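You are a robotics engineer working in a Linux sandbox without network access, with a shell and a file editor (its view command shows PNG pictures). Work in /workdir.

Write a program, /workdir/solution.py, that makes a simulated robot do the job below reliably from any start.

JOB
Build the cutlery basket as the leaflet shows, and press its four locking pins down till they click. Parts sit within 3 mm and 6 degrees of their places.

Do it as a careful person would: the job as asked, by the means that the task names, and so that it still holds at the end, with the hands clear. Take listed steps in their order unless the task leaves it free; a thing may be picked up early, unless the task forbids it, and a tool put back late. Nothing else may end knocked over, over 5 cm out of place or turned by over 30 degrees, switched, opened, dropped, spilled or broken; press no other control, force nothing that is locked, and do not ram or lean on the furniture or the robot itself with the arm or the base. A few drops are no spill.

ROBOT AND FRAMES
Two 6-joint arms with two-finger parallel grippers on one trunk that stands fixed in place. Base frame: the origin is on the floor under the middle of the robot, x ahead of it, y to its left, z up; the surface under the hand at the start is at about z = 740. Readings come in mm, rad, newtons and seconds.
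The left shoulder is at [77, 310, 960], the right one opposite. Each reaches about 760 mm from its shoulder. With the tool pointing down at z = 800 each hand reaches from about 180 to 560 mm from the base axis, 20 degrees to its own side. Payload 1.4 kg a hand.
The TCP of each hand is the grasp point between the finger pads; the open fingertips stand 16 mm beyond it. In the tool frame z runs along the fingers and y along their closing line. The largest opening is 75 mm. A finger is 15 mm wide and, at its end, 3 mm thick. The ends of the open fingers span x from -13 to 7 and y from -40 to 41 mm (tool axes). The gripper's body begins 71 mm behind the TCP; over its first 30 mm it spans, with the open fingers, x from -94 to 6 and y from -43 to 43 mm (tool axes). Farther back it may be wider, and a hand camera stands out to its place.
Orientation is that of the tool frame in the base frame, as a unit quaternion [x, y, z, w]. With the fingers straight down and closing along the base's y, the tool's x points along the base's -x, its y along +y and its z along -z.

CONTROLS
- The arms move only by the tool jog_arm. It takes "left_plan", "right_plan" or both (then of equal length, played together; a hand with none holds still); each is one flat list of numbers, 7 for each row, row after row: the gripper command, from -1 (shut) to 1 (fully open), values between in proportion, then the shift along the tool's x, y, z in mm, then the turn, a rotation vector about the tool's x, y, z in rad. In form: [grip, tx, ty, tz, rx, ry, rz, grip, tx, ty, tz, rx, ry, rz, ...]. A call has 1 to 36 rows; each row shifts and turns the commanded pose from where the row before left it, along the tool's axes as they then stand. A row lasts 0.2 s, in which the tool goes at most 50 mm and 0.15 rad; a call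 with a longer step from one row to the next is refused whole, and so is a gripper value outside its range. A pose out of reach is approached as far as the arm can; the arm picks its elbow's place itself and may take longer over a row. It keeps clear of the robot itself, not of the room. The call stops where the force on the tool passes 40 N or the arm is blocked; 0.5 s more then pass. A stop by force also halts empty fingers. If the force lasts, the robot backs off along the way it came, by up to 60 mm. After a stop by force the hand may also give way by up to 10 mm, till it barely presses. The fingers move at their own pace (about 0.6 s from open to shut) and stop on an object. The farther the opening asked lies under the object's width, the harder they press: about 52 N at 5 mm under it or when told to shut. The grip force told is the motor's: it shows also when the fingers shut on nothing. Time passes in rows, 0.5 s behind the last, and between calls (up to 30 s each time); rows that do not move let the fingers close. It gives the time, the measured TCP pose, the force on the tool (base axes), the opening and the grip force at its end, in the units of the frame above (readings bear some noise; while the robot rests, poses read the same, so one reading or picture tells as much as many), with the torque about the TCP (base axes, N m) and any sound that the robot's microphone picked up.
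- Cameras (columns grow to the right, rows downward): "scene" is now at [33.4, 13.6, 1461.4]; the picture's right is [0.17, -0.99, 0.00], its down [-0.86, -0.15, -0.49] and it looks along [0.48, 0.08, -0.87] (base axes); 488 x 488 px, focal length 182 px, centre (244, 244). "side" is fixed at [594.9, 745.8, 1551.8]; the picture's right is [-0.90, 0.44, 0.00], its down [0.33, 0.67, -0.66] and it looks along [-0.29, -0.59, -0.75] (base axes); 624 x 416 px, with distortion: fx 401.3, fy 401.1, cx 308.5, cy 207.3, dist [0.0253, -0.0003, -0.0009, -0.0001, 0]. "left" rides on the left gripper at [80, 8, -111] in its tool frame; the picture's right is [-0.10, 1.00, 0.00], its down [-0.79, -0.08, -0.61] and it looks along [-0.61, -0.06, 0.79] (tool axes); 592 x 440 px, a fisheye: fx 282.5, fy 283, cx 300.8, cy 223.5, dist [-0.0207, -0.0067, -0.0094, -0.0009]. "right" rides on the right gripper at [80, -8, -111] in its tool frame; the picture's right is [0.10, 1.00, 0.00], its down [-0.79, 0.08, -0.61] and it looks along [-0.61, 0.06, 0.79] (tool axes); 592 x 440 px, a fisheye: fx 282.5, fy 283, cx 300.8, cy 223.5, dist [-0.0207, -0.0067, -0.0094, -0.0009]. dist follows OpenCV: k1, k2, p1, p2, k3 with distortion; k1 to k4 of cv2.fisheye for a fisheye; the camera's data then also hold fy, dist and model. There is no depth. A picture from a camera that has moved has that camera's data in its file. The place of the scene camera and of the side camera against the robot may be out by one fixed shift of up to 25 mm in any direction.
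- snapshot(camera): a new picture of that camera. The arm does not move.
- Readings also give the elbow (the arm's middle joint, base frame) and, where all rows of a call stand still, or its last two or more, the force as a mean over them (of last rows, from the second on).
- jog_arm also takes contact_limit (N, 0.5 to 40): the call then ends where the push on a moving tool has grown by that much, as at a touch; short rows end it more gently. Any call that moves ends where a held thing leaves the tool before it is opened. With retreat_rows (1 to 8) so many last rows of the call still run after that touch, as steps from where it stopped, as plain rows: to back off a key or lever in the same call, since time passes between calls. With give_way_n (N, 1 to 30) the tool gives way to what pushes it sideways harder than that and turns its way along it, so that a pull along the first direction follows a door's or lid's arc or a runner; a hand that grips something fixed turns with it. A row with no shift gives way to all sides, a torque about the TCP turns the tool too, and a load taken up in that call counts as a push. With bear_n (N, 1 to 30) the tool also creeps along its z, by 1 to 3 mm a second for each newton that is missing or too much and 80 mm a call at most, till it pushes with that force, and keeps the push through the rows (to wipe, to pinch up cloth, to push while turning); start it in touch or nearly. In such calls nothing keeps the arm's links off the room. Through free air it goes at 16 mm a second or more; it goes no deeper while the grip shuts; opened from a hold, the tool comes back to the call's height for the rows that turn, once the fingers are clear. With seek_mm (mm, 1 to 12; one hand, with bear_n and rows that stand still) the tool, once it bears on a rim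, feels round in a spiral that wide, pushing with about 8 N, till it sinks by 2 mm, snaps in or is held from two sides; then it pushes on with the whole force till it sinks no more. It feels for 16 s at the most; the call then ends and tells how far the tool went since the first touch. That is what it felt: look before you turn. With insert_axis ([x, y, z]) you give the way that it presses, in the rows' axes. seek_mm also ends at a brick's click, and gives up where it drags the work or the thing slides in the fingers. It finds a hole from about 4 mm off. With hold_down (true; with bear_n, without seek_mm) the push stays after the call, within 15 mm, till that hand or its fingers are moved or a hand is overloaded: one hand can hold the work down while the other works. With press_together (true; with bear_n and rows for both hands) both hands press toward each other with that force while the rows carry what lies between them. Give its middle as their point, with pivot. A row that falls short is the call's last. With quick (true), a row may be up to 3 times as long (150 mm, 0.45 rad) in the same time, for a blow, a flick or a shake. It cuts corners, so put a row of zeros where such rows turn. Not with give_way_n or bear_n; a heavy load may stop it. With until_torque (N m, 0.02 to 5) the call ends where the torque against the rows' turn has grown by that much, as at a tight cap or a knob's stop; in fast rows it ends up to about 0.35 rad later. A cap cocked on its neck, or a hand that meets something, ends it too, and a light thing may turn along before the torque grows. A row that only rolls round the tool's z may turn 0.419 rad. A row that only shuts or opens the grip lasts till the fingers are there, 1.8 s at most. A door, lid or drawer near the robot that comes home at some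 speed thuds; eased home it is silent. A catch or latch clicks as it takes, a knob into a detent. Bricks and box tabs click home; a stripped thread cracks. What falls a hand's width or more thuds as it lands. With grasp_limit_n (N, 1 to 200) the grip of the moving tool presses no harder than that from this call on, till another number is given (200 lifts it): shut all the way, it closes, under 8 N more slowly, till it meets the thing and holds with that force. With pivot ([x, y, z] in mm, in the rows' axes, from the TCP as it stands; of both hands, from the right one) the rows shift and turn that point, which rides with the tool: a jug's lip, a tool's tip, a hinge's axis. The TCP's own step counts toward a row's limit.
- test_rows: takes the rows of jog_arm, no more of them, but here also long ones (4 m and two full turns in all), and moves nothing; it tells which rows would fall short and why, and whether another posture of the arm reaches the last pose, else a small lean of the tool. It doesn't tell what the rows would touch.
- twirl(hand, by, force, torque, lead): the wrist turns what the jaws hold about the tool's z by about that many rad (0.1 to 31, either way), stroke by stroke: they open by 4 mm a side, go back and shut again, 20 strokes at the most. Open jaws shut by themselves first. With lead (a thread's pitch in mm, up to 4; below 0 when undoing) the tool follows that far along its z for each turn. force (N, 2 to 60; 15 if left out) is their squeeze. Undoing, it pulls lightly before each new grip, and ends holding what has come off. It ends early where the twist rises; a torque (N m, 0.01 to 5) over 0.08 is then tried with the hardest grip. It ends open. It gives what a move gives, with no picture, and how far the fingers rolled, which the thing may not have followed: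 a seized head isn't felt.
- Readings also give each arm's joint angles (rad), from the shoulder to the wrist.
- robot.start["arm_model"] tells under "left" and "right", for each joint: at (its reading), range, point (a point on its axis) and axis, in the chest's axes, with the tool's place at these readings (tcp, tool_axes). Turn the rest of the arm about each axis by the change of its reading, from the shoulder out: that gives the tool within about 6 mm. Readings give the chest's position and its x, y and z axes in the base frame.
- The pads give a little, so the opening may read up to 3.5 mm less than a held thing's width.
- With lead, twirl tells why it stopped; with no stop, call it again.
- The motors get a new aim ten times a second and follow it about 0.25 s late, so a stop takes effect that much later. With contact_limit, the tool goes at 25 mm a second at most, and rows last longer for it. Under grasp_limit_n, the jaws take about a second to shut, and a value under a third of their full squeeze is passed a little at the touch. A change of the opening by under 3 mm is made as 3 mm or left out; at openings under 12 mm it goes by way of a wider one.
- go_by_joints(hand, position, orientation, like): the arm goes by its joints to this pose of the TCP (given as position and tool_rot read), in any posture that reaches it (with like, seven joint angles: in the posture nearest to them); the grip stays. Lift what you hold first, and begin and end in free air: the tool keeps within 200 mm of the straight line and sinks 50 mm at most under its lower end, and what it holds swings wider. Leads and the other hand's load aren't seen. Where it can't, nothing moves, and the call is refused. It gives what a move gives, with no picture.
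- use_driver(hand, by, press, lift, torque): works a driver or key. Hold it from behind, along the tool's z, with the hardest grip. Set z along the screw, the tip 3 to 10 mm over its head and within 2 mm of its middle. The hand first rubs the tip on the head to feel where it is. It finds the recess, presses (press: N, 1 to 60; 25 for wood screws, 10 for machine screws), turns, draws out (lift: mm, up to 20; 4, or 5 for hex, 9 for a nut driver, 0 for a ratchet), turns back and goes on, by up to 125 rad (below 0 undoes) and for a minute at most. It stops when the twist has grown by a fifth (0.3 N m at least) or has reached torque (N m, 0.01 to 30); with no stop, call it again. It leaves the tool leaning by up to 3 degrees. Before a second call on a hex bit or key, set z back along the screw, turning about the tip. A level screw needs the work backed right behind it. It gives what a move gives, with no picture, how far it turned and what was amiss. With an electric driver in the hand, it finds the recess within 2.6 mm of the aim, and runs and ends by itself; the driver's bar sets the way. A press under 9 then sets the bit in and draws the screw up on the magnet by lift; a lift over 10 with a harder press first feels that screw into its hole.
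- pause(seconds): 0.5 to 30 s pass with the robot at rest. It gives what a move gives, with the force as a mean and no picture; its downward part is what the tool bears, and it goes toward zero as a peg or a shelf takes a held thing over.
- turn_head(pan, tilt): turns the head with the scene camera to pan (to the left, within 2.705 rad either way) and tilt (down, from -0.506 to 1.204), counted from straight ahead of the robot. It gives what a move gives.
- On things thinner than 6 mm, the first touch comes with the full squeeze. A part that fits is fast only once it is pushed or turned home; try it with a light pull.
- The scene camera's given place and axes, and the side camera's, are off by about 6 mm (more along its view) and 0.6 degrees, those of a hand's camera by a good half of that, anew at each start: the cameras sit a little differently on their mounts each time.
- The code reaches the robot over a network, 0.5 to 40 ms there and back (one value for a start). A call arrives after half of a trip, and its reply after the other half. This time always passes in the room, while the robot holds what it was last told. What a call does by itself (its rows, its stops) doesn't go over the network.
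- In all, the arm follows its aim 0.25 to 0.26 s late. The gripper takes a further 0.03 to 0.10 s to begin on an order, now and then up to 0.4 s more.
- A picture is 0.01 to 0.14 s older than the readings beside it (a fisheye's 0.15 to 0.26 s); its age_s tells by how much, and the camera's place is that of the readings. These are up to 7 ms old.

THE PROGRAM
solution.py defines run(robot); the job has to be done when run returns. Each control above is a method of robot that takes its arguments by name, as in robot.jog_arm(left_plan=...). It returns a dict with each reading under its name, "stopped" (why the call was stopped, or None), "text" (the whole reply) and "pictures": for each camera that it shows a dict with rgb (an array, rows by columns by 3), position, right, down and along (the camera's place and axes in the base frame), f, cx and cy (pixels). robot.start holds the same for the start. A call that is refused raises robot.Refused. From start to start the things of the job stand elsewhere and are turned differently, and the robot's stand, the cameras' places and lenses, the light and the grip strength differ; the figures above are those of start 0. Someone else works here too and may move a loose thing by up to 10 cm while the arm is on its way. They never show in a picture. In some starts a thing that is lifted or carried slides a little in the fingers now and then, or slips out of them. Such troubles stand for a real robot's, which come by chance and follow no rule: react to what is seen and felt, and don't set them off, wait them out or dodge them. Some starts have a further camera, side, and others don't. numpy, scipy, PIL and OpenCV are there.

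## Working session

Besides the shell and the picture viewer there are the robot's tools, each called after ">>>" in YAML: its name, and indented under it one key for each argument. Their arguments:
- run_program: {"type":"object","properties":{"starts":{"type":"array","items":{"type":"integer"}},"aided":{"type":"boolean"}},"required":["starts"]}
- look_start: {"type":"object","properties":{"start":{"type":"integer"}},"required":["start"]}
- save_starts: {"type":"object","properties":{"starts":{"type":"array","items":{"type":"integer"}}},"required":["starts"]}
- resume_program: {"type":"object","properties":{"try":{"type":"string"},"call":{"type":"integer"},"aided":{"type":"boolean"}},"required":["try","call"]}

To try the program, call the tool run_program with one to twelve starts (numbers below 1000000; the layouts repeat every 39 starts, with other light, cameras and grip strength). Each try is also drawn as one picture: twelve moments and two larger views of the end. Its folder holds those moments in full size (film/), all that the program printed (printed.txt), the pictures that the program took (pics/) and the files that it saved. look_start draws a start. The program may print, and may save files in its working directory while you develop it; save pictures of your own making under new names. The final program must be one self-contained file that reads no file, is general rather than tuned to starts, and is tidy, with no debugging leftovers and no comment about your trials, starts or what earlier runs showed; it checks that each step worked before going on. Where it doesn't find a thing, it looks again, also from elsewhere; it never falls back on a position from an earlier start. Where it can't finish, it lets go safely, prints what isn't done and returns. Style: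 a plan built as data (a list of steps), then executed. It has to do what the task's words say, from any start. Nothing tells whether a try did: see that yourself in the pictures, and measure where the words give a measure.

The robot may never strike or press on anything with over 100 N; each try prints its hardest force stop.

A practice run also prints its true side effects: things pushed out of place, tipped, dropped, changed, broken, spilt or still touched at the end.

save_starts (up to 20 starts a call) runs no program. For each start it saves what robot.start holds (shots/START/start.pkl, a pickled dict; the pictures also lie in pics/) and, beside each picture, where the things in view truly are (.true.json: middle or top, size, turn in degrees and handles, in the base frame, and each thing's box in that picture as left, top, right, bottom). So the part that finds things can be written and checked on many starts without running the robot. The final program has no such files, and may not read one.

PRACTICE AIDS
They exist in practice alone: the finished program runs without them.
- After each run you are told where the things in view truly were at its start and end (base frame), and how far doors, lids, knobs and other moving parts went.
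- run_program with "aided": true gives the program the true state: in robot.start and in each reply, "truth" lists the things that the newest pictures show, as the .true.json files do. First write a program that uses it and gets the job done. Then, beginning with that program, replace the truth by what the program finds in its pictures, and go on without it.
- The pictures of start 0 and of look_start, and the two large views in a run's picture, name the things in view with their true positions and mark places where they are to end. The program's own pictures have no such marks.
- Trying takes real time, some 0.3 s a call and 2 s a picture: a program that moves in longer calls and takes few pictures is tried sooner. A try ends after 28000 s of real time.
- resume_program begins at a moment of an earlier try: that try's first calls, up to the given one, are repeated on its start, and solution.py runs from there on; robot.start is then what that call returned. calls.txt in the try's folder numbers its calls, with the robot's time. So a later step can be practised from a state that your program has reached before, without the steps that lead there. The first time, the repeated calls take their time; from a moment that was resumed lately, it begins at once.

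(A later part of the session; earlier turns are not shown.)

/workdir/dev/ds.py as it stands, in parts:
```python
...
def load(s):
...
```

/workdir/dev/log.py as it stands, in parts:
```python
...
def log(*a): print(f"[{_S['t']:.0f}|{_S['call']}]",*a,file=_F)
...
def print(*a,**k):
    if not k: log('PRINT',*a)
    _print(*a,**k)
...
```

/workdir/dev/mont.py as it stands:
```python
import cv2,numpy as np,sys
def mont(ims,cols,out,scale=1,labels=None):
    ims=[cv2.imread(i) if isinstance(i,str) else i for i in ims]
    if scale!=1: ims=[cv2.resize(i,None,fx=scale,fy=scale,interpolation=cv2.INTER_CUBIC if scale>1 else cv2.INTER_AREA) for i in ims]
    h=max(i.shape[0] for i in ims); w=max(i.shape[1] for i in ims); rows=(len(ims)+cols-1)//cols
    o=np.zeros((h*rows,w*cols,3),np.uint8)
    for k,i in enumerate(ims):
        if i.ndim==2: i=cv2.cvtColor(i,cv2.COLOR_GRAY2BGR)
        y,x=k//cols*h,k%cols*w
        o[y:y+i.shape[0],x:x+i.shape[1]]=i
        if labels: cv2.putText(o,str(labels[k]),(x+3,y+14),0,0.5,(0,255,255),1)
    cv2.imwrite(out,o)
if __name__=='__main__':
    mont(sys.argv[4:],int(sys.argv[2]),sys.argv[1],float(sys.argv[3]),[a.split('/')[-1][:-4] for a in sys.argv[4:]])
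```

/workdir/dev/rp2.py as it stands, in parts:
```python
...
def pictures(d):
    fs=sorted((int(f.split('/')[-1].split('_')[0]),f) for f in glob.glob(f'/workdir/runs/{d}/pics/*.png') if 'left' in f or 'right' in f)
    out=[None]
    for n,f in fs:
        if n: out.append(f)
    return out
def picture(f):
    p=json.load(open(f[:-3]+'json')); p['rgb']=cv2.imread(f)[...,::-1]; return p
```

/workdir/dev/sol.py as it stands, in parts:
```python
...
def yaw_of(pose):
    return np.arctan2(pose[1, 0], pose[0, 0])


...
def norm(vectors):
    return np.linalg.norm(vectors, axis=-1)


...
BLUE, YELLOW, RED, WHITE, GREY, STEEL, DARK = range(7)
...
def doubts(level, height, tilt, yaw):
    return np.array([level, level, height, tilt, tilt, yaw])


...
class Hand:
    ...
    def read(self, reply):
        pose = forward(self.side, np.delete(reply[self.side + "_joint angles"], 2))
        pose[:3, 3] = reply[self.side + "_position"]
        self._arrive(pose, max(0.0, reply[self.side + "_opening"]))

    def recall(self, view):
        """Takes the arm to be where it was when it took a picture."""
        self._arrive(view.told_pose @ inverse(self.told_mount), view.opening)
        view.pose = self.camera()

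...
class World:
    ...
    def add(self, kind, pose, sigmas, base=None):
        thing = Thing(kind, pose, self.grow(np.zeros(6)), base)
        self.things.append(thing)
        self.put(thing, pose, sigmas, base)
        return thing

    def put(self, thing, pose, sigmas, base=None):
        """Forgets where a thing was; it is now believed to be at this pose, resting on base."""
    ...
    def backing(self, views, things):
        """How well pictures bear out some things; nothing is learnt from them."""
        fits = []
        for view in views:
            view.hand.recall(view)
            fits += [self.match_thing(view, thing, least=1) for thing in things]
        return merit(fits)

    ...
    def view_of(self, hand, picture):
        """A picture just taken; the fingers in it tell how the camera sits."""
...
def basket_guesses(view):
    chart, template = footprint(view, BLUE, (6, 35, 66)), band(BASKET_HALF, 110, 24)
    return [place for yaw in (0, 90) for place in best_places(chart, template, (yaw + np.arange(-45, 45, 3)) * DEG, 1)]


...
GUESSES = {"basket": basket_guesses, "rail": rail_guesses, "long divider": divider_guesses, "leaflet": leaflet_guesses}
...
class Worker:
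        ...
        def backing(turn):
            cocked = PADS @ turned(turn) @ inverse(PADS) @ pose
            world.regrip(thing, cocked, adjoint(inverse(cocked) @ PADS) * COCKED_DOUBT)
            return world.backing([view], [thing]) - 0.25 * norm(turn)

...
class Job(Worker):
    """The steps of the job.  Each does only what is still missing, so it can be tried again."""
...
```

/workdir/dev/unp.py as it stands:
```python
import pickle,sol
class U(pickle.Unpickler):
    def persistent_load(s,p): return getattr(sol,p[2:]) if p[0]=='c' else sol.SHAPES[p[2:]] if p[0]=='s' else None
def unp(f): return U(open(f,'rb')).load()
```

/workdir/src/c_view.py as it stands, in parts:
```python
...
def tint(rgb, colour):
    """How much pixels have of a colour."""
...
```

```bash
cd /workdir; cat src/e_find.py; awk -F'[][|]' '$2>=997 && $2<=1026' runs/026_start90/log.txt | cut -c1-210
```

```text
# ---------------------------------------------------------------- finding things

CARRIERS = ("basket", "rail tray", "divider tray")
CELL = 4.0
FIELD = np.stack(np.meshgrid(np.arange(60, 900, CELL), np.arange(-740, 700, CELL), [0.0], indexing="ij"), -1)[:, :, 0]


def coloured(view, colour):
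    """1 where a picture has the colour, -1 where it hasn't, 0 where it can't tell."""
    top = view.rgb.max(-1)
    if colour == WHITE:
        share = (view.rgb.min(-1) > 0.62 * top) & (top > 0.6 * np.percentile(top[view.free > 0], 97))
    else:
        share = tint(view.rgb, colour) > {BLUE: 0.33, YELLOW: 0.38, RED: 0.45}[colour] * top + 5
    return (2 * cv2.morphologyEx(share.astype(np.float32), cv2.MORPH_CLOSE, np.ones((3, 3))) - 1) * view.free


def footprint(view, colour, heights):
    """A map of the table: where a picture shows the colour at all of these heights."""
    image = coloured(view, colour)
    return np.min([view.sample(image, view.pixels(FIELD + (TABLE + z) * Z)) for z in heights], 0)


def best_places(chart, template, yaws, most=3):
    """Where a template (a function of x and y) fits a map best."""
    span = np.arange(-48, 49) * CELL
    u, v = np.meshgrid(span, span, indexing="ij")
    scores = []
    for yaw in yaws:
        kernel = template(u * np.cos(yaw) + v * np.sin(yaw), v * np.cos(yaw) - u * np.sin(yaw)).astype(np.float32)
        kernel /= 2 * np.where(kernel > 0, kernel[kernel > 0].sum(), -kernel[kernel < 0].sum())
        scores.append(cv2.filter2D(chart.astype(np.float32), -1, kernel, borderType=cv2.BORDER_CONSTANT))
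    scores, places = np.array(scores), []
    for _ in range(most):
        k, i, j = np.unravel_index(scores.argmax(), scores.shape)
        places.append((scores[k, i, j], at(*FIELD[i, j, :2], TABLE, yaws[k])))
        scores[:, norm(FIELD - FIELD[i, j]) < 40] = -1
    return places


def band(half, inner, outer):
    """A template: an oblong's border of some width, with nothing just outside or inside of it."""
    def template(x, y):
        depth = np.minimum(half[0] - abs(x), half[1] - abs(y))
        return np.select([depth < -outer, depth < 0, depth < inner, depth < inner + outer], [0, -1, 1, -1])
    return template


def basket_guesses(view):
    chart, template = footprint(view, BLUE, (6, 35, 66)), band(BASKET_HALF, 110, 24)
    return [place for yaw in (0, 90) for place in best_places(chart, template, (yaw + np.arange(-45, 45, 3)) * DEG, 1)]


def rail_guesses(view):
    chart = footprint(view, BLUE, (TRAY_FLOOR + RAIL_HIGH - 3,))
    places = best_places(chart, band(BASKET_HALF + 1, RAIL_BAR + 2, 14), np.arange(-90, 90, 2) * DEG, 2)
    return [(score, moved(pose, TRAY_FLOOR * Z)) for score, pose in places]


def divider_guesses(view):
    """The two yellow dividers stand side by side; the guess is for the one next to the tray's middle."""
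    def template(x, y):
        off = np.minimum(abs(y), abs(y - CLIP_ROWS[0] + CLIP_ROWS[1]))
        return np.select([(off < 5) & (abs(x) < 130), (off < 35) & (abs(x) < 160) & ((off > 10) | (abs(x) > 138))], [1, -1])
    places = best_places(footprint(view, YELLOW, (30, 52, 74)), template, np.arange(-40, 40, 2) * DEG, 1)
    return [(score, moved(pose, TRAY_FLOOR * Z)) for score, pose in places]


def leaflet_guesses(view):
    """The sheet is brighter than what lies round it."""
    shape, light = SHAPES["leaflet"], np.log(view.rgb.min(-1) + 20)
    places = combos(np.arange(450, 850, 7), np.arange(-350, 250, 14), np.arange(-6, 7, 3) * DEG)
    poses = frame(rot(places[:, 2:] * Z) @ rot(LEAFLET_LEAN * Y), np.insert(places[:, :2], 2, TABLE + 7.5, axis=1))
    edges = shape.edges[::2]
    inside, outside = (view.pixels(apply(poses, edges[:, :3] + way * edges[:, 9:12])) for way in (-5, 6))
    seen = view.sample(view.free, inside) * view.sample(view.free, outside)
    scores = (seen * np.clip(view.sample(light, inside) - view.sample(light, outside), -0.3, 0.3)).sum(1) / (0.3 * len(edges))
    return [(scores.max(), poses[scores.argmax()])]


GUESSES = {"basket": basket_guesses, "rail": rail_guesses, "long divider": divider_guesses, "leaflet": leaflet_guesses}


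def discover(world, views, thing):
    """Puts a thing where the pictures show it best, and tells whether they do."""
    sigmas = doubts(16, 0.2, 0.0005, 0.05) if thing.kind != "leaflet" else np.array([14, 20, 8, 0.03, 0.02, 0.03])
    guesses = []
    for view in views:
        view.hand.recall(view)
        guesses += [(score, pose, view) for score, pose in GUESSES[thing.kind](view)]
    trials = []
    for score, pose, view in sorted(guesses, key=lambda guess: -guess[0])[:5]:
        world.put(thing, pose, sigmas)
        trials.append((score + world.backing([view], [thing]), pose, view))
    score, pose, view = max(trials, key=lambda trial: trial[0])
    world.put(thing, pose, sigmas)
    world.see(view, [thing])
    return score > 0.93


def is_twin(shape, pose, known):
    """Whether a known thing of the same shape fills much of that room."""
    return (Solids([other for other in known if other[0] is shape]).distance(apply(pose, shape.balls()[:, :3])) < 4).mean() > 0.3


def sweep(world, views, thing, seat, reach):
    """Tries a thing at all depths of a seat, or at places round it, and tells whether it is found."""
    last, base, trials = thing.pose, thing.base, []
    sigmas = doubts(12, 0.2, 0.0005, 0.06) if thing.kind in CARRIERS else doubts(4 + reach / 12, 3, 0.05, 0.04)
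    heights = [0] if reach else np.arange(-seat.proud, seat.depth + 1, 8)
    for shift in combos(*[np.arange(-reach, reach + 1, 26)] * 2, heights):
        if norm(shift[:2]) < reach + 15:
            world.put(thing, moved(seat.pose, shift), sigmas)
            for view in sorted(views, key=lambda view: norm(view.pixels(thing.place) - view.centre))[:1 if reach else 3]:
                view.hand.recall(view)
                fit = world.match_thing(view, thing, least=1)
                pose = nudged(thing.pose, fit.step)
                trials.append((merit([fit]) * (not is_twin(thing.shape, pose, world.placed([thing, *world.hands]))), pose))
    scores = []
    for hint, pose in sorted(trials, key=lambda trial: -trial[0])[:4]:
        world.put(thing, pose, sigmas / 3)
        scores.append((hint and world.backing(views, [rider for rider in world.family(thing) if rider is thing or not rider.lost]), pose))
    score, pose = max(scores, key=lambda trial: trial[0])
    if score > 0.5:
        last, base = pose, seat.base if norm(pose[:2, 3] - seat.pose[:2, 3]) < 12 else None
    world.put(thing, last, sigmas / 3, base)
    return score > 0.5


def try_shape(views, shape, pose, sigmas, others):
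    """Fits a shape to the nearest of some pictures; gives how well they bear it out, and its pose."""
    views = sorted((view for view in views if view.sample(view.free, view.pixels(pose[:3, 3])) > 0.5),
                   key=lambda view: norm(view.pose[:3, 3] - pose[:3, 3]))[:5]
    for shrink in (1, 0.5):
        cov = np.diag((shrink * sigmas) ** 2)
        for view in views:
            fit = view.fit(shape, pose, cov + EDGE_DOUBT * 9, others)
            if fit.points >= 12 and fit.support > 0.3:
                soften = np.linalg.inv(np.eye(6) + 9 * fit.weight @ EDGE_DOUBT)
                cov = np.linalg.solve(np.eye(6) + cov @ soften @ fit.weight, cov)
                pose = nudged(pose, cov @ soften @ fit.pull)
    return 0.92 * merit([view.fit(shape, pose, 4 * EDGE_DOUBT, others) for view in views]), pose


def directions(tilts, most):
    """Unit vectors spread evenly at some angles off the vertical."""
    return np.array([rot(yaw * Z) @ rot(tilt * Y) @ Z for tilt in tilts
                     for yaw in np.linspace(0, 2 * np.pi, 1 + int(most * np.sin(tilt)), endpoint=False)])


def post_outlines(count=40):
    """A post's outline from 0 to 90 degrees off its axis: places and tangents, the eye lying toward its x and z."""
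    shape, outlines = SHAPES["post"], []
    for angle in np.linspace(0, np.pi / 2, 10):
        eye = 300 * rot(angle * Y) @ Z
        rows = shape.outline(eye)
        rows = rows[~Solids([(shape, np.eye(4))]).hide(eye, rows[:, :3] + 0.4 * rows[:, 6:9] + eye / 200, -0.1)]
        rows = rows[np.argsort(np.arctan2(rows[:, :3] @ np.cross(Y, eye) / 300, rows[:, 1]))]
        lengths = np.cumsum(norm(np.cross(rows[:, 3:6], unit(eye))))
        outlines.append(rows[np.searchsorted(lengths, (np.arange(count) + 0.5) / count * lengths[-1]), :6])
    return np.array(outlines, np.float32)


POST_OUTLINES, POST_DOUBT = post_outlines(), doubts(1.5, 3, 0.08, 0.001)


def unexplained(view, known, others):
    """The free part of a picture, less the edges of the known things."""
    mask = view.free.copy()
    for shape, pose in known:
        for pixel, normal in zip(*view.outline(shape, pose, others, view.free)[:2]):
            ends = np.rint(pixel + np.outer((-4, 4), normal[::-1] * [1, -1])).astype(int)
            cv2.line(mask, *map(tuple, ends.tolist()), 0, 3)
    return mask


class Clues:
    """The edges in a picture that no known thing accounts for, and its plain grey parts."""

    def __init__(self, view, known, others):
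        self.view, self.eye = view, view.pose[:3, 3]
        logs = np.log(cv2.GaussianBlur(view.rgb, (0, 0), 0.5) + 20)
        dx, dy = (cv2.Sobel(logs, cv2.CV_32F, *order, scale=0.125) for order in ((1, 0), (0, 1)))
        xx, xy, yy = dot(dx, dx), dot(dx, dy), dot(dy, dy)
        size = np.sqrt(xx + yy) + 1e-6
        across = np.arctan2(2 * xy, xx - yy) / 2
        pixels, across = np.dstack(np.indices(size.shape)[::-1]), np.dstack([np.cos(across), np.sin(across)])
        beside = {step: view.sample(size, pixels + step * across) for step in (-2.5, -1, 1, 2.5)}
        edge = np.clip((size - (beside[-2.5] + beside[2.5]) / 2 - 0.007) / 0.018, 0, 1)
        edge *= (size >= np.maximum(beside[-1], beside[1])) * unexplained(view, known, others)
        self.field = 2.4 * cv2.GaussianBlur(np.dstack([(xx - yy) / size ** 2 * edge, 2 * xy / size ** 2 * edge, edge]), (0, 0), 1.0)
        self.grey = np.clip((0.36 - np.ptp(view.rgb, axis=-1) / (view.rgb.max(-1) + 20)) / 0.1, 0, 1) * view.free
        self.seen = cv2.erode(view.free, np.ones((21, 21)))
        self.busy = cv2.blur(edge * cv2.dilate(self.grey, np.ones((5, 5))), (31, 31)) * self.seen

    def support(self, centres, axes):
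        """How much of a post's outline shows, for each of many poses."""
        sight = unit(self.eye - centres)
        cos = dot(axes, sight)
        axes = axes * np.where(cos < 0, -1, 1)[..., None]
        side = unit(np.cross(axes, sight))
        pixel = self.view.pixels(centres)
        slopes = np.stack([self.view.pixels(centres + way) - pixel for way in np.eye(3)], -2)
        steps = (np.stack([np.cross(side, axes), side, axes], -2) @ slopes).astype(np.float32)
        outline = POST_OUTLINES[np.rint(np.arccos(np.minimum(abs(cos), 1)) / (10 * DEG)).astype(int)]
        pixel = pixel[..., None, :].astype(np.float32)
        field, run = self.view.sample(self.field, pixel + outline[..., :3] @ steps), outline[..., 3:] @ steps
        x, y = run[..., 0], run[..., 1]
        aligned = (field[..., 0] * (y * y - x * x) - field[..., 1] * 2 * x * y) / (x * x + y * y + 1e-9)
        inside = self.view.sample(self.grey, pixel + combos((0,), (-6, 6), (-18, 0, 18)) @ steps)
        parts = np.maximum(2.5 * aligned - 1.5 * field[..., 2], 0).reshape(x.shape[:-1] + (8, -1)).mean(-1)
        return (np.sqrt(parts).mean(-1) * inside.mean(-1)) ** 2

    def guesses(self, low, high, others, most=14):
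        """Posts that would explain the picture, taking one end to rest on the table."""
        spots = combos(np.arange(low[0], high[0], 2.5), np.arange(low[1], high[1], 2.5), [TABLE + 26])
        spots = spots[self.view.sample(self.busy, self.view.pixels(spots)) > 0.025]
        spots = spots[~others.hide(self.eye, spots)]
        axes = directions(np.arange(0, 91, 13) * DEG, 30)
        scores = np.vstack([np.zeros((0, len(axes)))] + [self.support(spots[i:i + 200, None], axes) for i in range(0, len(spots), 200)])
        axes = axes[scores.argmax(1)]
        best = peaks(scores.max(1), spots, axes, most)
        return spots[best], axes[best]


def peaks(scores, centres, axes, most):
    """The best of some posts, none of which overlap."""
    scores, chosen = scores.copy(), []
    while len(chosen) < most and scores.max(initial=0) > 0.05:
        chosen.append(scores.argmax())
        way = centres - centres[chosen[-1]]
        scores[(norm(way) < 24) & (norm(np.cross(way, axes[chosen[-1]])) < 11)] = 0
    return np.array(chosen, int)


def post_guesses(views, low, high, known, most=12):
    """Poses at which several pictures agree on a post."""
    others = Solids(known)
    clues = [Clues(view, known, others) for view in views]
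    centres, axes, sights = [], [], []
    for each in clues:
        spots, ways = each.guesses(low, high, others)
        sight = (each.eye - spots) / (each.eye - spots)[:, 2:]
        centres.append(spots + sight * (TABLE + rest_height(ways) - spots[:, 2])[:, None])
        axes.append(ways)
        sights.append(sight)
    centres, axes, sights = map(np.vstack, (centres, axes, sights))
    seen = np.array([each.view.sample(each.seen, each.view.pixels(centres)) * ~others.hide(each.eye, centres) for each in clues])
    dice, rows = np.random.default_rng(0), np.arange(len(centres))
    for spread in np.geomspace(1, 0.15, 8):
        shake = spread * dice.normal(size=(8, 70)) * (np.arange(70) > 0)
        tried_axes = unit(axes[:, None] + 0.12 * shake[:3].T)
        tried = centres[:, None] + 1.2 * shake[3:6].T + 4 * shake[6][:, None] * axes[:, None] + 9 * shake[7][:, None] * sights[:, None]
        scores = sum(each.support(tried, tried_axes) * sees[:, None] for each, sees in zip(clues, seen)) / (seen.sum(0)[:, None] + 0.7)
        above = tried[..., 2] - TABLE - rest_height(tried_axes)
        scores *= (above > -4) & (above < 25)
        centres, axes = tried[rows, scores.argmax(1)], tried_axes[rows, scores.argmax(1)]
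    scores = scores.max(1) * (others.distance(centres) > 7)
    return [(scores[i], along(axes[i], centres[i])) for i in peaks(scores, centres, axes, most)]


def rest_height(axes):
    """How high a post's middle is over what its lowest point rests on."""
    sin, cos = norm(axes[..., :2]), abs(axes[..., 2])
    return np.maximum(POST_LONG / 2 * cos + (SPIGOT_RADIUS - 1.5) * sin, SHOULDER_AT * cos + POST_RADIUS * sin)


def find_posts(kind, views, low, high, known):
    """The loose posts in a part of the table, each with a score, the likeliest first."""
    found, kept = [], []
    for hint, guess in post_guesses(views, low, high, known):
        score, pose = try_shape(views, SHAPES[kind], guess, POST_DOUBT, Solids(known))
        found.append((hint + score, pose))
    for score, pose in sorted(found, key=lambda pair: -pair[0]):
        if Solids([(SHAPES[kind], other) for _, other in kept]).distance(apply(pose, np.outer((-22, 0, 22), Z))).min() > 5:
            kept.append((score, pose))
    return kept


def find_pins(kind, views, low, high, known):
    """The likeliest loose pin, found by its red head, with a score."""
    others, shape, head = Solids(known), SHAPES[kind], PIN_LONG - HEAD_HIGH / 2
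    spots = combos(np.arange(low[0], high[0], 4), np.arange(low[1], high[1], 4), np.arange(TABLE + 12, TABLE + 150, 5))
    votes = np.array([view.sample(cv2.blur(coloured(view, RED), (7, 7)), view.pixels(spots)) for view in views])
    spots, votes = spots[votes.max(0) > 0.3], votes[:, votes.max(0) > 0.3]
    scores = (votes * [~others.hide(view.pose[:3, 3], spots, 2) for view in views]).sum(0) * (others.distance(spots) > 6)
    trials = []
    for _ in range(2):
        if scores.max(initial=0) > 0.8:
            near = norm(spots - spots[scores.argmax()]) < 25
            spot, scores = spots[near & (scores > 0.85 * scores.max())].mean(0), scores * ~near
            poses = along(directions(np.arange(5, 120, 13) * DEG, 28), spot) @ at(z=-head)
            shafts = apply(poses, np.outer(np.linspace(2, 70, 8), Z))
            for pose in poses[(np.minimum(others.distance(shafts), shafts[..., 2] - TABLE) > -6).all(1)]:
                fits = [view.fit(shape, pose, np.diag(doubts(4, 2, 0.06, 0.001) ** 2), others) for view in views[:3]]
                trials.append((merit(fits), pose))
    trials = [try_shape(views, shape, pose, doubts(5, 3, 0.08, 0.001), others) for _, pose in sorted(trials, key=lambda trial: -trial[0])[:10]]
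    return [(0.25 + score, pose) for score, pose in sorted(trials, key=lambda trial: -trial[0])[:1]]


def strength_of(view, colour):
    """How much of a colour a picture has, whatever the light."""
    if colour == WHITE:
        return 0.5 * np.log(view.rgb.min(-1) / 20 + 1)
    return np.maximum(tint(view.rgb, colour), 0) / (view.rgb.max(-1) + 25)


def straight_edges(view, image, mask):
    """The sight lines to both ends of each straight edge in an image."""
    span = np.arange(-400, 401) / view.focal[0]
    flat = view.sample(image, view.project(np.dstack([*np.meshgrid(span, span), np.ones((len(span),) * 2)])))
    lines = cv2.createLineSegmentDetector().detect(np.clip(190 * flat, 0, 255).astype(np.uint8))[0]
    ends = unit(np.insert(span[0] + np.reshape([] if lines is None else lines, (-1, 2, 2)) / view.focal[0], 2, 1, axis=2))
    free = view.sample(mask, view.project(np.linspace(ends[:, 0], ends[:, 1], 7))).mean(0) > 0.7
    return ends[free & (angle_between(ends[:, 0], ends[:, 1]) > 0.07)] @ view.pose[:3, :3].T


def lines_in_space(eyes, sights, low, high, others, most=16):
    """The lines that account for most of the straight edges of several pictures: a point and a direction each."""
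    normals, lengths = unit(np.cross(sights[:, 0], sights[:, 1])), angle_between(sights[:, 0], sights[:, 1])
    i, j = np.nonzero((norm(eyes[:, None] - eyes) > 30) & (abs(normals @ normals.T) < 0.985) & (lengths[:, None] > lengths))
    ends = eyes[j, None] + sights[j] * (dot(eyes[i] - eyes[j], normals[i])[:, None] / dot(sights[j], normals[i, None]))[..., None]
    points, ways = ends.mean(1), unit(ends[:, 1] - ends[:, 0])
    keep = ((points > (*low, TABLE - 4)) & (points < (*high, TABLE + 190))).all(1) & (abs(ways[:, 2]) < 0.7)
    keep &= angle_between(points - eyes[i], sights[i].mean(1)) < 0.7 * lengths[i]
    keep[keep] = others.distance(ends[keep]).mean(1) > 1
    points, ways = points[keep], ways[keep]
    offsets = points[:, None] - eyes
    astray = abs(dot(unit(np.cross(offsets, ways[:, None]))[:, :, None], sights)).max(-1)
    votes, lines = lengths * np.exp(-(astray / 0.008) ** 2) * (angle_between(offsets, sights.mean(1)) < 0.6), []
    while len(lines) < most and votes.any():
        best = votes.sum(1).argmax()
        lines.append((points[best], ways[best]))
        votes *= np.where(votes[best] > 0.2 * lengths, 0.4, 1)
        votes[(norm(np.cross(points - points[best], ways[best])) < 4) & (abs(ways @ ways[best]) > 0.995)] = 0
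    return lines


# A flat thing's face: its frame, its half size, and how far to both sides of its border the colours are compared.
FACES = {"long divider": (at(z=DIVIDER_HIGH / 2) @ turned(90 * DEG * X), np.array([LONG_HALF, DIVIDER_HIGH / 2]), 5),
         "short divider": (at(z=DIVIDER_HIGH / 2) @ turned(90 * DEG * X), np.array([SHORT_HALF, DIVIDER_HIGH / 2]), 5),
         "rail": (at(z=RAIL_HIGH / 2), BASKET_HALF, 10)}


def find_flat(kind, views, low, high, known):
    """The likeliest pose of a fallen divider or rail, with a score: its face is swung round straight edges in the pictures."""
    shape, others, (face, half, width) = SHAPES[kind], Solids(known), FACES[kind]
    images, masks = [strength_of(view, shape.colour) for view in views], [unexplained(view, known, others) for view in views]
    sights = list(map(straight_edges, views, images, masks))
    eyes = np.repeat([view.pose[:3, 3] for view in views], list(map(len, sights)), axis=0)
    border, guesses = Shape(shape.colour), []
    border.oblong(0 * Z, half, step=16)
    probes = border.edges[:, :3] + np.multiply.outer((-width, 0, width), border.edges[:, 9:12])
    swings = turned(np.outer(np.arange(0, 360, 5) * DEG, X)) @ at(y=half[1])
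    for point, way in lines_in_space(eyes, np.vstack(sights), low, high, others):
        poses = moved(along(way, point) @ turned(-90 * DEG * Y) @ swings, np.outer(np.arange(-half[0], half[0], 7), way)[:, None])
        poses = poses.reshape(-1, 4, 4)
        rim = apply(poses, probes[1, ::3])
        poses = poses[(rim[..., 2].min(1) > TABLE - 8) & ((others.distance(rim) < 0).mean(1) < 0.3)]
        scores = np.zeros(len(poses))
        for view, image, mask in zip(views, images, masks):
            inside, edge, outside = (view.pixels(apply(poses, ring)) for ring in probes)
            contrast = np.clip((view.sample(image, inside) - view.sample(image, outside)) / 0.15, -0.3, 1)
            scores += (contrast * view.sample(mask, edge) * view.sample(view.free, outside)).mean(1)
        guesses += [(scores[k], poses[k]) for k in np.argsort(-scores)[:1]]
    trials = []
    for (_, guess), flip in itertools.product(sorted(guesses, key=lambda guess: -guess[0])[:7], (0, np.pi)):
        pose = guess @ turned(flip * X) @ inverse(face)
        if pose[2, 2] > -0.4:
            for shrink in (1, 0.5):
                score, pose = try_shape(views, shape, pose, shrink * doubts(4, 4, 0.06, 0.04), others)
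            centres = apply(pose, shape.balls()[:, :3])
            if -4 < np.minimum(others.distance(centres), centres[:, 2] - TABLE).min() < 26 and not is_twin(shape, pose, known):
                trials.append((0.1 + score, pose))
    return sorted(trials, key=lambda trial: -trial[0])[:1]


FINDERS = {"post": find_posts, "pin": find_pins, **dict.fromkeys(FACES, find_flat)}


[997|539] SEEK pin [ 454.7 -269.9  769.8]
[1002|541]   v199 r pi:75/0.12! rel [-0.6 -0.2 20.7] sd [0.4 0.4 2.5]  t-e [-101.1    0.7  -21.7] tilt 2
[1007|543]   v200 r pi:75/0.12! le:35/0.81(3.4) rel [-0.6 -0.2 20.7] sd [0.4 0.4 2.5]  t-e [-101.1    0.7  -21.7] tilt 2
[1007|543]   sweep pin 0 False [ 454.7 -269.9  769.8] 0.07
[1010|545]   v201 r ra:35/0.45! pi:39/0.90(2.6) pi:75/0.12! rel [-0.6 -0.2 20.7] sd [1.3 1.3 1. ]  t-e [-101.1    0.7  -21.7] tilt 2
[1016|547]   v202 r ra:289/0.61(2.4) pi:75/0.12! rel [-0.6 -0.2 20.7] sd [1.3 1.3 1. ]  t-e [-101.1    0.7  -21.7] tilt 2
[1018|549]   v203 r ra:233/0.70(1.7) pi:75/0.12! rel [-0.6 -0.2 20.7] sd [1.3 1.3 1. ]  t-e [-101.1    0.7  -21.7] tilt 2
[1022|551]   v204 r ra:74/0.87(3.7) pi:75/0.12! le:25/0.92(1.7) rel [-0.6 -0.2 20.7] sd [1.3 1.3 1. ]  
[1026|553]   v205 r pi:75/0.12! le:37/0.92(1.9) rel [-0.6 -0.2 20.7] sd [1.3 1.3 1. ]  t-e [-101.1    0.7  -21.7] tilt 2
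[1026|553]   loose [(0.95, [400.0, -137.0, 745.0])]
[1026|553] POSTS [([304.0, -265.0, 749.0], 2), ([355.0, -266.0, 749.0], 2), ([401.0, -136.0, 745.0], 70), ([400.0, -137.0, 745.0], 69)]
[1026|553] FOUND pin [ 400.2 -135.4  742.7]
[1026|553] TAKE pin right cost 1.9 at [ 354.8 -266.3  749.2] tool z [0.34, 0.03, -0.94] phi -20 grip [-4.9  0.  94.6] 40 q [0.1 0.1 2.3 0.4 1.6 0.1]
```

```bash
cd /workdir; cat dev/rp2.py dev/sub.py; cd runs/026_start99; python3 ../../dev/mont.py /tmp/m.png 4 0.7 v001.jpg v002.jpg v003.jpg v004.jpg v005.jpg v006.jpg v007.jpg v010.jpg; ls pics | head -20
```

```text
"""Views that followed a pickled job."""
from ds import *
from unp import unp
def after(d,call,count,drop=True,opening=32):
    J=unp(f'/workdir/runs/{d}/job{call}.pkl'); w=J.world; V=[]; w.daring=0
    thing=J.errand.thing
    if drop and thing.hand: w.hand_over(thing,None,np.zeros(6)); thing.lost=True
    fs=sorted((int(f.split('/')[-1].split('_')[0]),f) for f in glob.glob(f'/workdir/runs/{d}/pics/*.png') if 'left' in f or 'right' in f)
    names={int(l.split()[0]):l.split()[-1] for l in open(f'/workdir/runs/{d}/calls.txt') if l.strip() and l.split()[0].isdigit()}
    for n,(_,f) in zip([n for n in names if names[n]=='snapshot'],[x for x in fs if x[0]]):
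        if n>call and len(V)<count:
            p=json.load(open(f[:-3]+'json')); p['rgb']=cv2.imread(f)[...,::-1]; arm=J.left if 'left' in f else J.right; arm.opening=opening
            class R:
                def snapshot(s,camera): return {'pictures':{camera:p}}
            J.robot=R(); V.append(J.look(arm)); V[-1].n=n
    return J,thing,V
def show(view,shape,pose,others=None,scale=1,col=(0,0,255)):
    im=cv2.resize((255*(np.clip(view.rgb[...,::-1],0,255)/255)**.8).astype('u1'),None,fx=scale,fy=scale,interpolation=cv2.INTER_CUBIC)
    if pose is not None:
        for p in view.outline(shape,pose,others or Solids([]),view.free)[0]:
            x,y=int((p[0]+.5)*scale),int((p[1]+.5)*scale); im[y-1:y+1,x-1:x+1]=col
    return im
def pictures(d):
    fs=sorted((int(f.split('/')[-1].split('_')[0]),f) for f in glob.glob(f'/workdir/runs/{d}/pics/*.png') if 'left' in f or 'right' in f)
    out=[None]
    for n,f in fs:
        if n: out.append(f)
    return out
def picture(f):
    p=json.load(open(f[:-3]+'json')); p['rgb']=cv2.imread(f)[...,::-1]; return p
def sub(p,*pairs):
    p='/workdir/'+p; s=open(p).read()
    for a,b in zip(pairs[::2],pairs[1::2]):
        assert s.count(a)==1,(p,a,s.count(a))
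        s=s.replace(a,b)
    open(p,'w').write(s)
000_left.json
000_left.png
000_right.json
000_right.png
000_scene.json
000_scene.png
000_side.json
000_side.png
006_right.json
006_right.png
008_right.json
008_right.png
011_right.json
011_right.png
013_right.json
013_right.png
018_left.json
018_left.png
021_left.json
021_left.png
```

View /tmp/m.png

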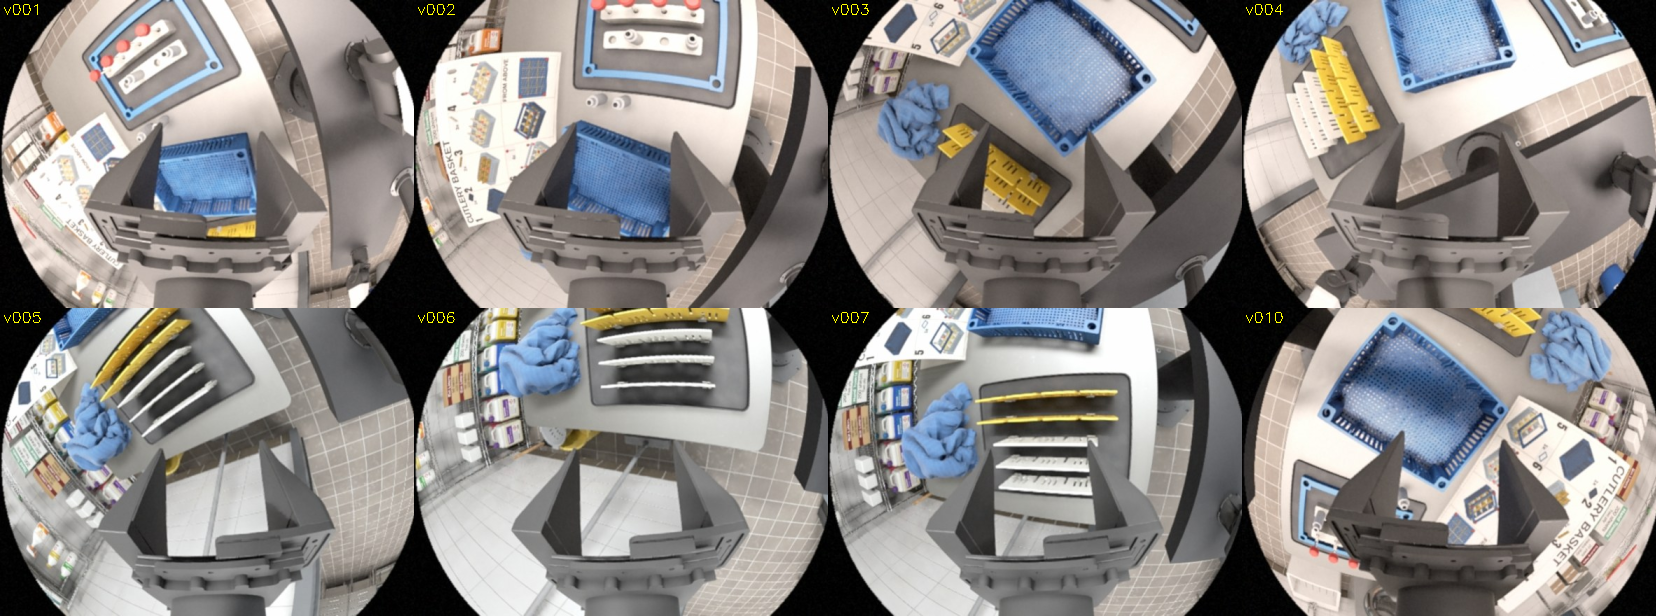

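```bash
cd /workdir/dev; cat ds.py | head -40; cat > t41.py <<'E'
from ds import *
from rp2 import pictures,picture
import pickle,sys
def world_of(d):
    st=pickle.load(open('/workdir/shots/0/start.pkl','rb'))
    for side in ('left','right'):
        p=picture(f'/workdir/runs/{d}/pics/000_{side}.png')
    class R: start=st
    J=Job(R()); return J
d=sys.argv[1]; J=world_of(d); w=J.world; fs=pictures(d); V=[]
for f in fs[1:8]:
    arm=J.left if 'left' in f else J.right; arm.opening=75
    V.append(w.view_of(arm,picture(f)))
t=w.add('basket',np.eye(4),np.ones(6))
for i,v in enumerate(V):
    v.hand.recall(v)
    for s,p in basket_guesses(v):
        w.put(t,p,doubts(16,0.2,0.0005,0.05)); print(i+1,round(s,2),p[:2,3],round(np.degrees(yaw_of(p))),round(w.backing([v],[t]),2))
E
python3 t41.py 026_start99
```

```text
import sys,glob,pickle,time,json
sys.path.insert(0,'/workdir/dev')
import sol
from sol import *
from mont import mont
np.set_printoptions(precision=2,suppress=True,linewidth=200)
def truth_of(s):
    tr={}
    out=[]
    for f in sorted(glob.glob(f'/workdir/shots/{s}/pics/*.true.json')):
        for t in json.load(open(f))['things']:
            k=(t['name'],tuple(t['centre']))
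            if k not in tr: tr[k]=t
    return list(tr.values())
def tpose(t):
    n=t['name']; c=np.array(t['centre']); y=np.radians(t['yaw'])
    if n=='cutlery basket': return 'basket',at(c[0],c[1],740,y)
    if n=='top rail': return 'rail',at(c[0],c[1],744,y)
    if 'divider' in n and 'tray' not in n: return n,at(c[0],c[1],744,y)
    if 'tray' in n: return n,at(c[0],c[1],740,y+np.pi/2)
    if n=='locking pin': return 'pin',at(c[0],c[1],c[2]-49)
    if n=='corner post': return 'post',at(*c)
    return None,None
def draw(view,w,things=None,scale=1,gamma=.7):
    im=cv2.resize((255*(np.clip(view.rgb[...,::-1],0,255)/255)**gamma).astype('u1'),None,fx=scale,fy=scale,interpolation=cv2.INTER_CUBIC)
    for t in things or w.things:
        px=view.outline(t.shape,t.pose,w.solids([t]),view.free)[0]
        col=(0,255,0) if t.fit and t.fit.used else (255,0,255)
        for p in px: 
            x,y=int((p[0]+.5)*scale),int((p[1]+.5)*scale); im[y:y+1+(scale>1),x:x+1+(scale>1)]=col
    return im
STARTS=[1,2,4,5,6,9,10,12,18,24,28,34]
def load(s):
    L,tr=pickle.load(open(f'/workdir/runs/006_start{s}/log.pkl','rb'))
    st=dict(L[0][3]); st['pictures']={}
    w=World()
    hands={}
    for side in ('right','left'):
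        l=[l for l in L if l[1]==side][0]; st=dict(l[3]); st['pictures']=l[2]['pictures']
        hands[side]=Hand(side,w,st)
1 0.38 [456. -96.] -6 0.39
1 0.33 [ 424. -124.] 45 0.04
2 0.32 [ 512. -112.] -6 0.19
2 0.31 [ 524. -132.] 45 0.03
3 0.59 [760. 292.] 33 0.15
3 0.59 [740. 292.] 66 0.1
4 0.43 [460. -84.] -6 0.5
4 0.37 [428. -60.] 84 0.23
5 0.59 [724. 196.] -3 0.12
5 0.49 [704. 204.] 45 0.08
6 0.58 [732. 240.] -3 0.13
6 0.44 [732. 236.] 132 0.08
7 0.56 [732. 232.] 15 0.13
7 0.47 [740. 204.] 45 0.08
```

```bash
cd /workdir/dev; grep -n "def tint" -A8 ../src/c_view.py; cat > t42.py <<'E'
from ds import *
from rp2 import pictures,picture
import pickle,sys,re
st=pickle.load(open('/workdir/shots/0/start.pkl','rb'))
class R: start=st
def mk(th):
    def coloured(view, colour):
        top = view.rgb.max(-1)
        share = tint(view.rgb, colour) > {BLUE: th, YELLOW: 0.38, RED: 0.45}[colour] * top + 5
        return (2 * cv2.morphologyEx(share.astype(np.float32), cv2.MORPH_CLOSE, np.ones((3, 3))) - 1) * view.free
    return coloured
for d in sys.argv[1:]:
    L=open(f'/workdir/runs/{d}/log.txt').read()
    tr={k:np.array(re.findall(rf'discover {k} True \[\s*(\S+)\s+(\S+)',L)[-1],float) for k in ('basket','rail')}
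    J=Job(R()); w=J.world; fs=pictures(d); V=[]
    for f in fs[1:8]:
        arm=J.left if 'left' in f else J.right; arm.opening=75
        V.append(w.view_of(arm,picture(f)))
    out=[]
    for th in (0.33,0.25,0.18):
        sol.coloured=mk(th)
        for k in tr:
            g=[]
            for v in V:
                v.hand.recall(v); g+=[(s,norm(p[:2,3]-tr[k])<25) for s,p in GUESSES[k](v)]
            out.append(f"{max([s for s,ok in g if ok],default=0):.2f}/{max([s for s,ok in g if not ok],default=0):.2f}")
        out.append('|')
    print(d,*out,flush=True)
E
export OPENBLAS_NUM_THREADS=1; cd ../runs; A=$(ls -d 026_* 024_* | tr '\n' ' '); B=$(ls -d 025_* 022_* | tr '\n' ' '); cd ../dev; (timeout 550 python3 t42.py $A > /tmp/a.txt 2>&1 &  timeout 550 python3 t42.py $B > /tmp/b.txt 2>&1; wait); cat /tmp/a.txt /tmp/b.txt
```

```text
12:def tint(rgb, colour):
13-    """How much pixels have of a colour."""
14-    red, green, blue = rgb[..., 0], rgb[..., 1], rgb[..., 2]
15-    if colour == BLUE:
16-        return blue - red
17-    if colour == YELLOW:
18-        return (red + green) / 2 - blue
19-    if colour == RED:
20-        return red - green
024_start63 0.89/0.62 0.79/0.37 | 0.87/0.64 0.79/0.37 | 0.86/0.66 0.75/0.36 |
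024_start64 0.74/0.57 0.76/0.38 | 0.87/0.57 0.78/0.39 | 0.88/0.58 0.77/0.39 |
024_start65 0.87/0.62 0.43/0.31 | 0.88/0.64 0.51/0.35 | 0.88/0.64 0.53/0.33 |
024_start66 0.89/0.62 0.60/0.38 | 0.89/0.62 0.61/0.37 | 0.89/0.61 0.62/0.36 |
024_start67 0.80/0.57 0.67/0.63 | 0.83/0.59 0.82/0.64 | 0.83/0.59 0.81/0.63 |
024_start68 0.88/0.66 0.79/0.40 | 0.88/0.67 0.78/0.38 | 0.87/0.68 0.74/0.37 |
024_start69 0.85/0.60 0.59/0.43 | 0.86/0.60 0.58/0.43 | 0.86/0.61 0.56/0.41 |
024_start70 0.77/0.68 0.76/0.38 | 0.81/0.70 0.77/0.38 | 0.80/0.70 0.77/0.37 |
024_start71 0.48/0.67 0.33/0.57 | 0.66/0.65 0.33/0.58 | 0.67/0.64 0.33/0.58 |
024_start72 0.65/0.68 0.59/0.36 | 0.74/0.69 0.72/0.38 | 0.75/0.69 0.72/0.38 |
024_start74 0.54/0.57 0.36/0.55 | 0.59/0.58 0.56/0.37 | 0.59/0.59 0.56/0.36 |
024_start75 0.75/0.57 0.73/0.38 | 0.74/0.67 0.73/0.39 | 0.74/0.69 0.73/0.39 |
026_start100 0.74/0.64 0.72/0.39 | 0.87/0.64 0.76/0.40 | 0.90/0.64 0.77/0.41 |
026_start101 0.82/0.54 0.58/0.36 | 0.83/0.55 0.62/0.37 | 0.82/0.55 0.63/0.37 |
026_start90 0.76/0.53 0.72/0.38 | 0.76/0.54 0.70/0.38 | 0.78/0.54 0.68/0.38 |
026_start91 0.83/0.54 0.70/0.37 | 0.85/0.55 0.72/0.37 | 0.86/0.55 0.71/0.37 |
026_start92 0.75/0.68 0.81/0.39 | 0.74/0.68 0.77/0.37 | 0.72/0.67 0.73/0.35 |
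026_start93 0.73/0.63 0.63/0.34 | 0.72/0.62 0.63/0.34 | 0.71/0.65 0.61/0.37 |
026_start94 0.80/0.56 0.61/0.40 | 0.78/0.57 0.60/0.39 | 0.77/0.57 0.57/0.36 |
026_start95 0.63/0.63 0.52/0.35 | 0.67/0.65 0.60/0.34 | 0.81/0.66 0.59/0.34 |
026_start96 0.60/0.59 0.56/0.35 | 0.60/0.61 0.57/0.35 | 0.58/0.62 0.56/0.33 |
026_start97 0.87/0.53 0.67/0.36 | 0.88/0.54 0.71/0.36 | 0.87/0.55 0.70/0.36 |
026_start98 0.83/0.67 0.82/0.42 | 0.86/0.76 0.82/0.42 | 0.85/0.77 0.82/0.42 |
026_start99 0.43/0.59 0.55/0.39 | 0.69/0.64 0.66/0.41 | 0.77/0.66 0.72/0.41 |
022_start43 0.75/0.88 0.58/0.37 | 0.78/0.89 0.60/0.37 | 0.77/0.89 0.61/0.36 |
022_start44 0.78/0.51 0.79/0.39 | 0.79/0.53 0.78/0.37 | 0.80/0.54 0.76/0.36 |
022_start53 0.64/0.65 0.82/0.40 | 0.74/0.68 0.81/0.40 | 0.75/0.68 0.81/0.39 |
022_start54 0.75/0.61 0.63/0.38 | 0.73/0.65 0.61/0.38 | 0.71/0.65 0.59/0.37 |
022_start58 0.67/0.54 0.81/0.39 | 0.85/0.55 0.81/0.39 | 0.85/0.56 0.79/0.38 |
022_start59 0.87/0.76 0.83/0.41 | 0.86/0.77 0.81/0.46 | 0.84/0.78 0.78/0.45 |
022_start60 0.72/0.62 0.72/0.42 | 0.80/0.63 0.71/0.40 | 0.79/0.65 0.68/0.39 |
022_start61 0.83/0.64 0.72/0.40 | 0.89/0.64 0.74/0.40 | 0.89/0.64 0.75/0.41 |
022_start62 0.83/0.54 0.57/0.36 | 0.83/0.54 0.60/0.36 | 0.82/0.55 0.61/0.36 |
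022_start73 0.79/0.60 0.74/0.39 | 0.87/0.61 0.76/0.41 | 0.87/0.62 0.75/0.41 |
022_start76 0.85/0.58 0.68/0.65 | 0.86/0.59 0.69/0.64 | 0.85/0.61 0.68/0.66 |
022_start9 0.76/0.56 0.39/0.38 | 0.77/0.56 0.43/0.37 | 0.78/0.58 0.45/0.39 |
025_start39 0.81/0.56 0.65/0.37 | 0.80/0.63 0.64/0.37 | 0.79/0.62 0.64/0.38 |
025_start79 0.80/0.64 0.72/0.38 | 0.84/0.64 0.80/0.41 | 0.83/0.64 0.79/0.40 |
025_start80 0.61/0.68 0.78/0.33 | 0.66/0.68 0.77/0.33 | 0.65/0.68 0.77/0.34 |
025_start81 0.60/0.60 0.65/0.57 | 0.65/0.60 0.64/0.40 | 0.64/0.59 0.63/0.41 |
025_start82 0.71/0.55 0.57/0.38 | 0.79/0.58 0.57/0.38 | 0.78/0.59 0.57/0.37 |
025_start83 0.76/0.51 0.78/0.40 | 0.78/0.53 0.80/0.39 | 0.79/0.54 0.80/0.38 |
025_start84 0.79/0.66 0.74/0.40 | 0.89/0.65 0.76/0.40 | 0.90/0.64 0.77/0.40 |
025_start85 0.84/0.61 0.63/0.37 | 0.85/0.62 0.65/0.35 | 0.84/0.62 0.64/0.34 |
025_start86 0.85/0.56 0.64/0.39 | 0.87/0.62 0.66/0.39 | 0.86/0.63 0.66/0.39 |
025_start87 0.75/0.55 0.37/0.37 | 0.76/0.56 0.39/0.39 | 0.57/0.77 0.40/0.39 |
025_start88 0.75/0.56 0.73/0.40 | 0.79/0.56 0.73/0.39 | 0.79/0.56 0.72/0.38 |
025_start89 0.85/0.56 0.45/0.45 | 0.86/0.57 0.47/0.45 | 0.87/0.58 0.48/0.45 |
```

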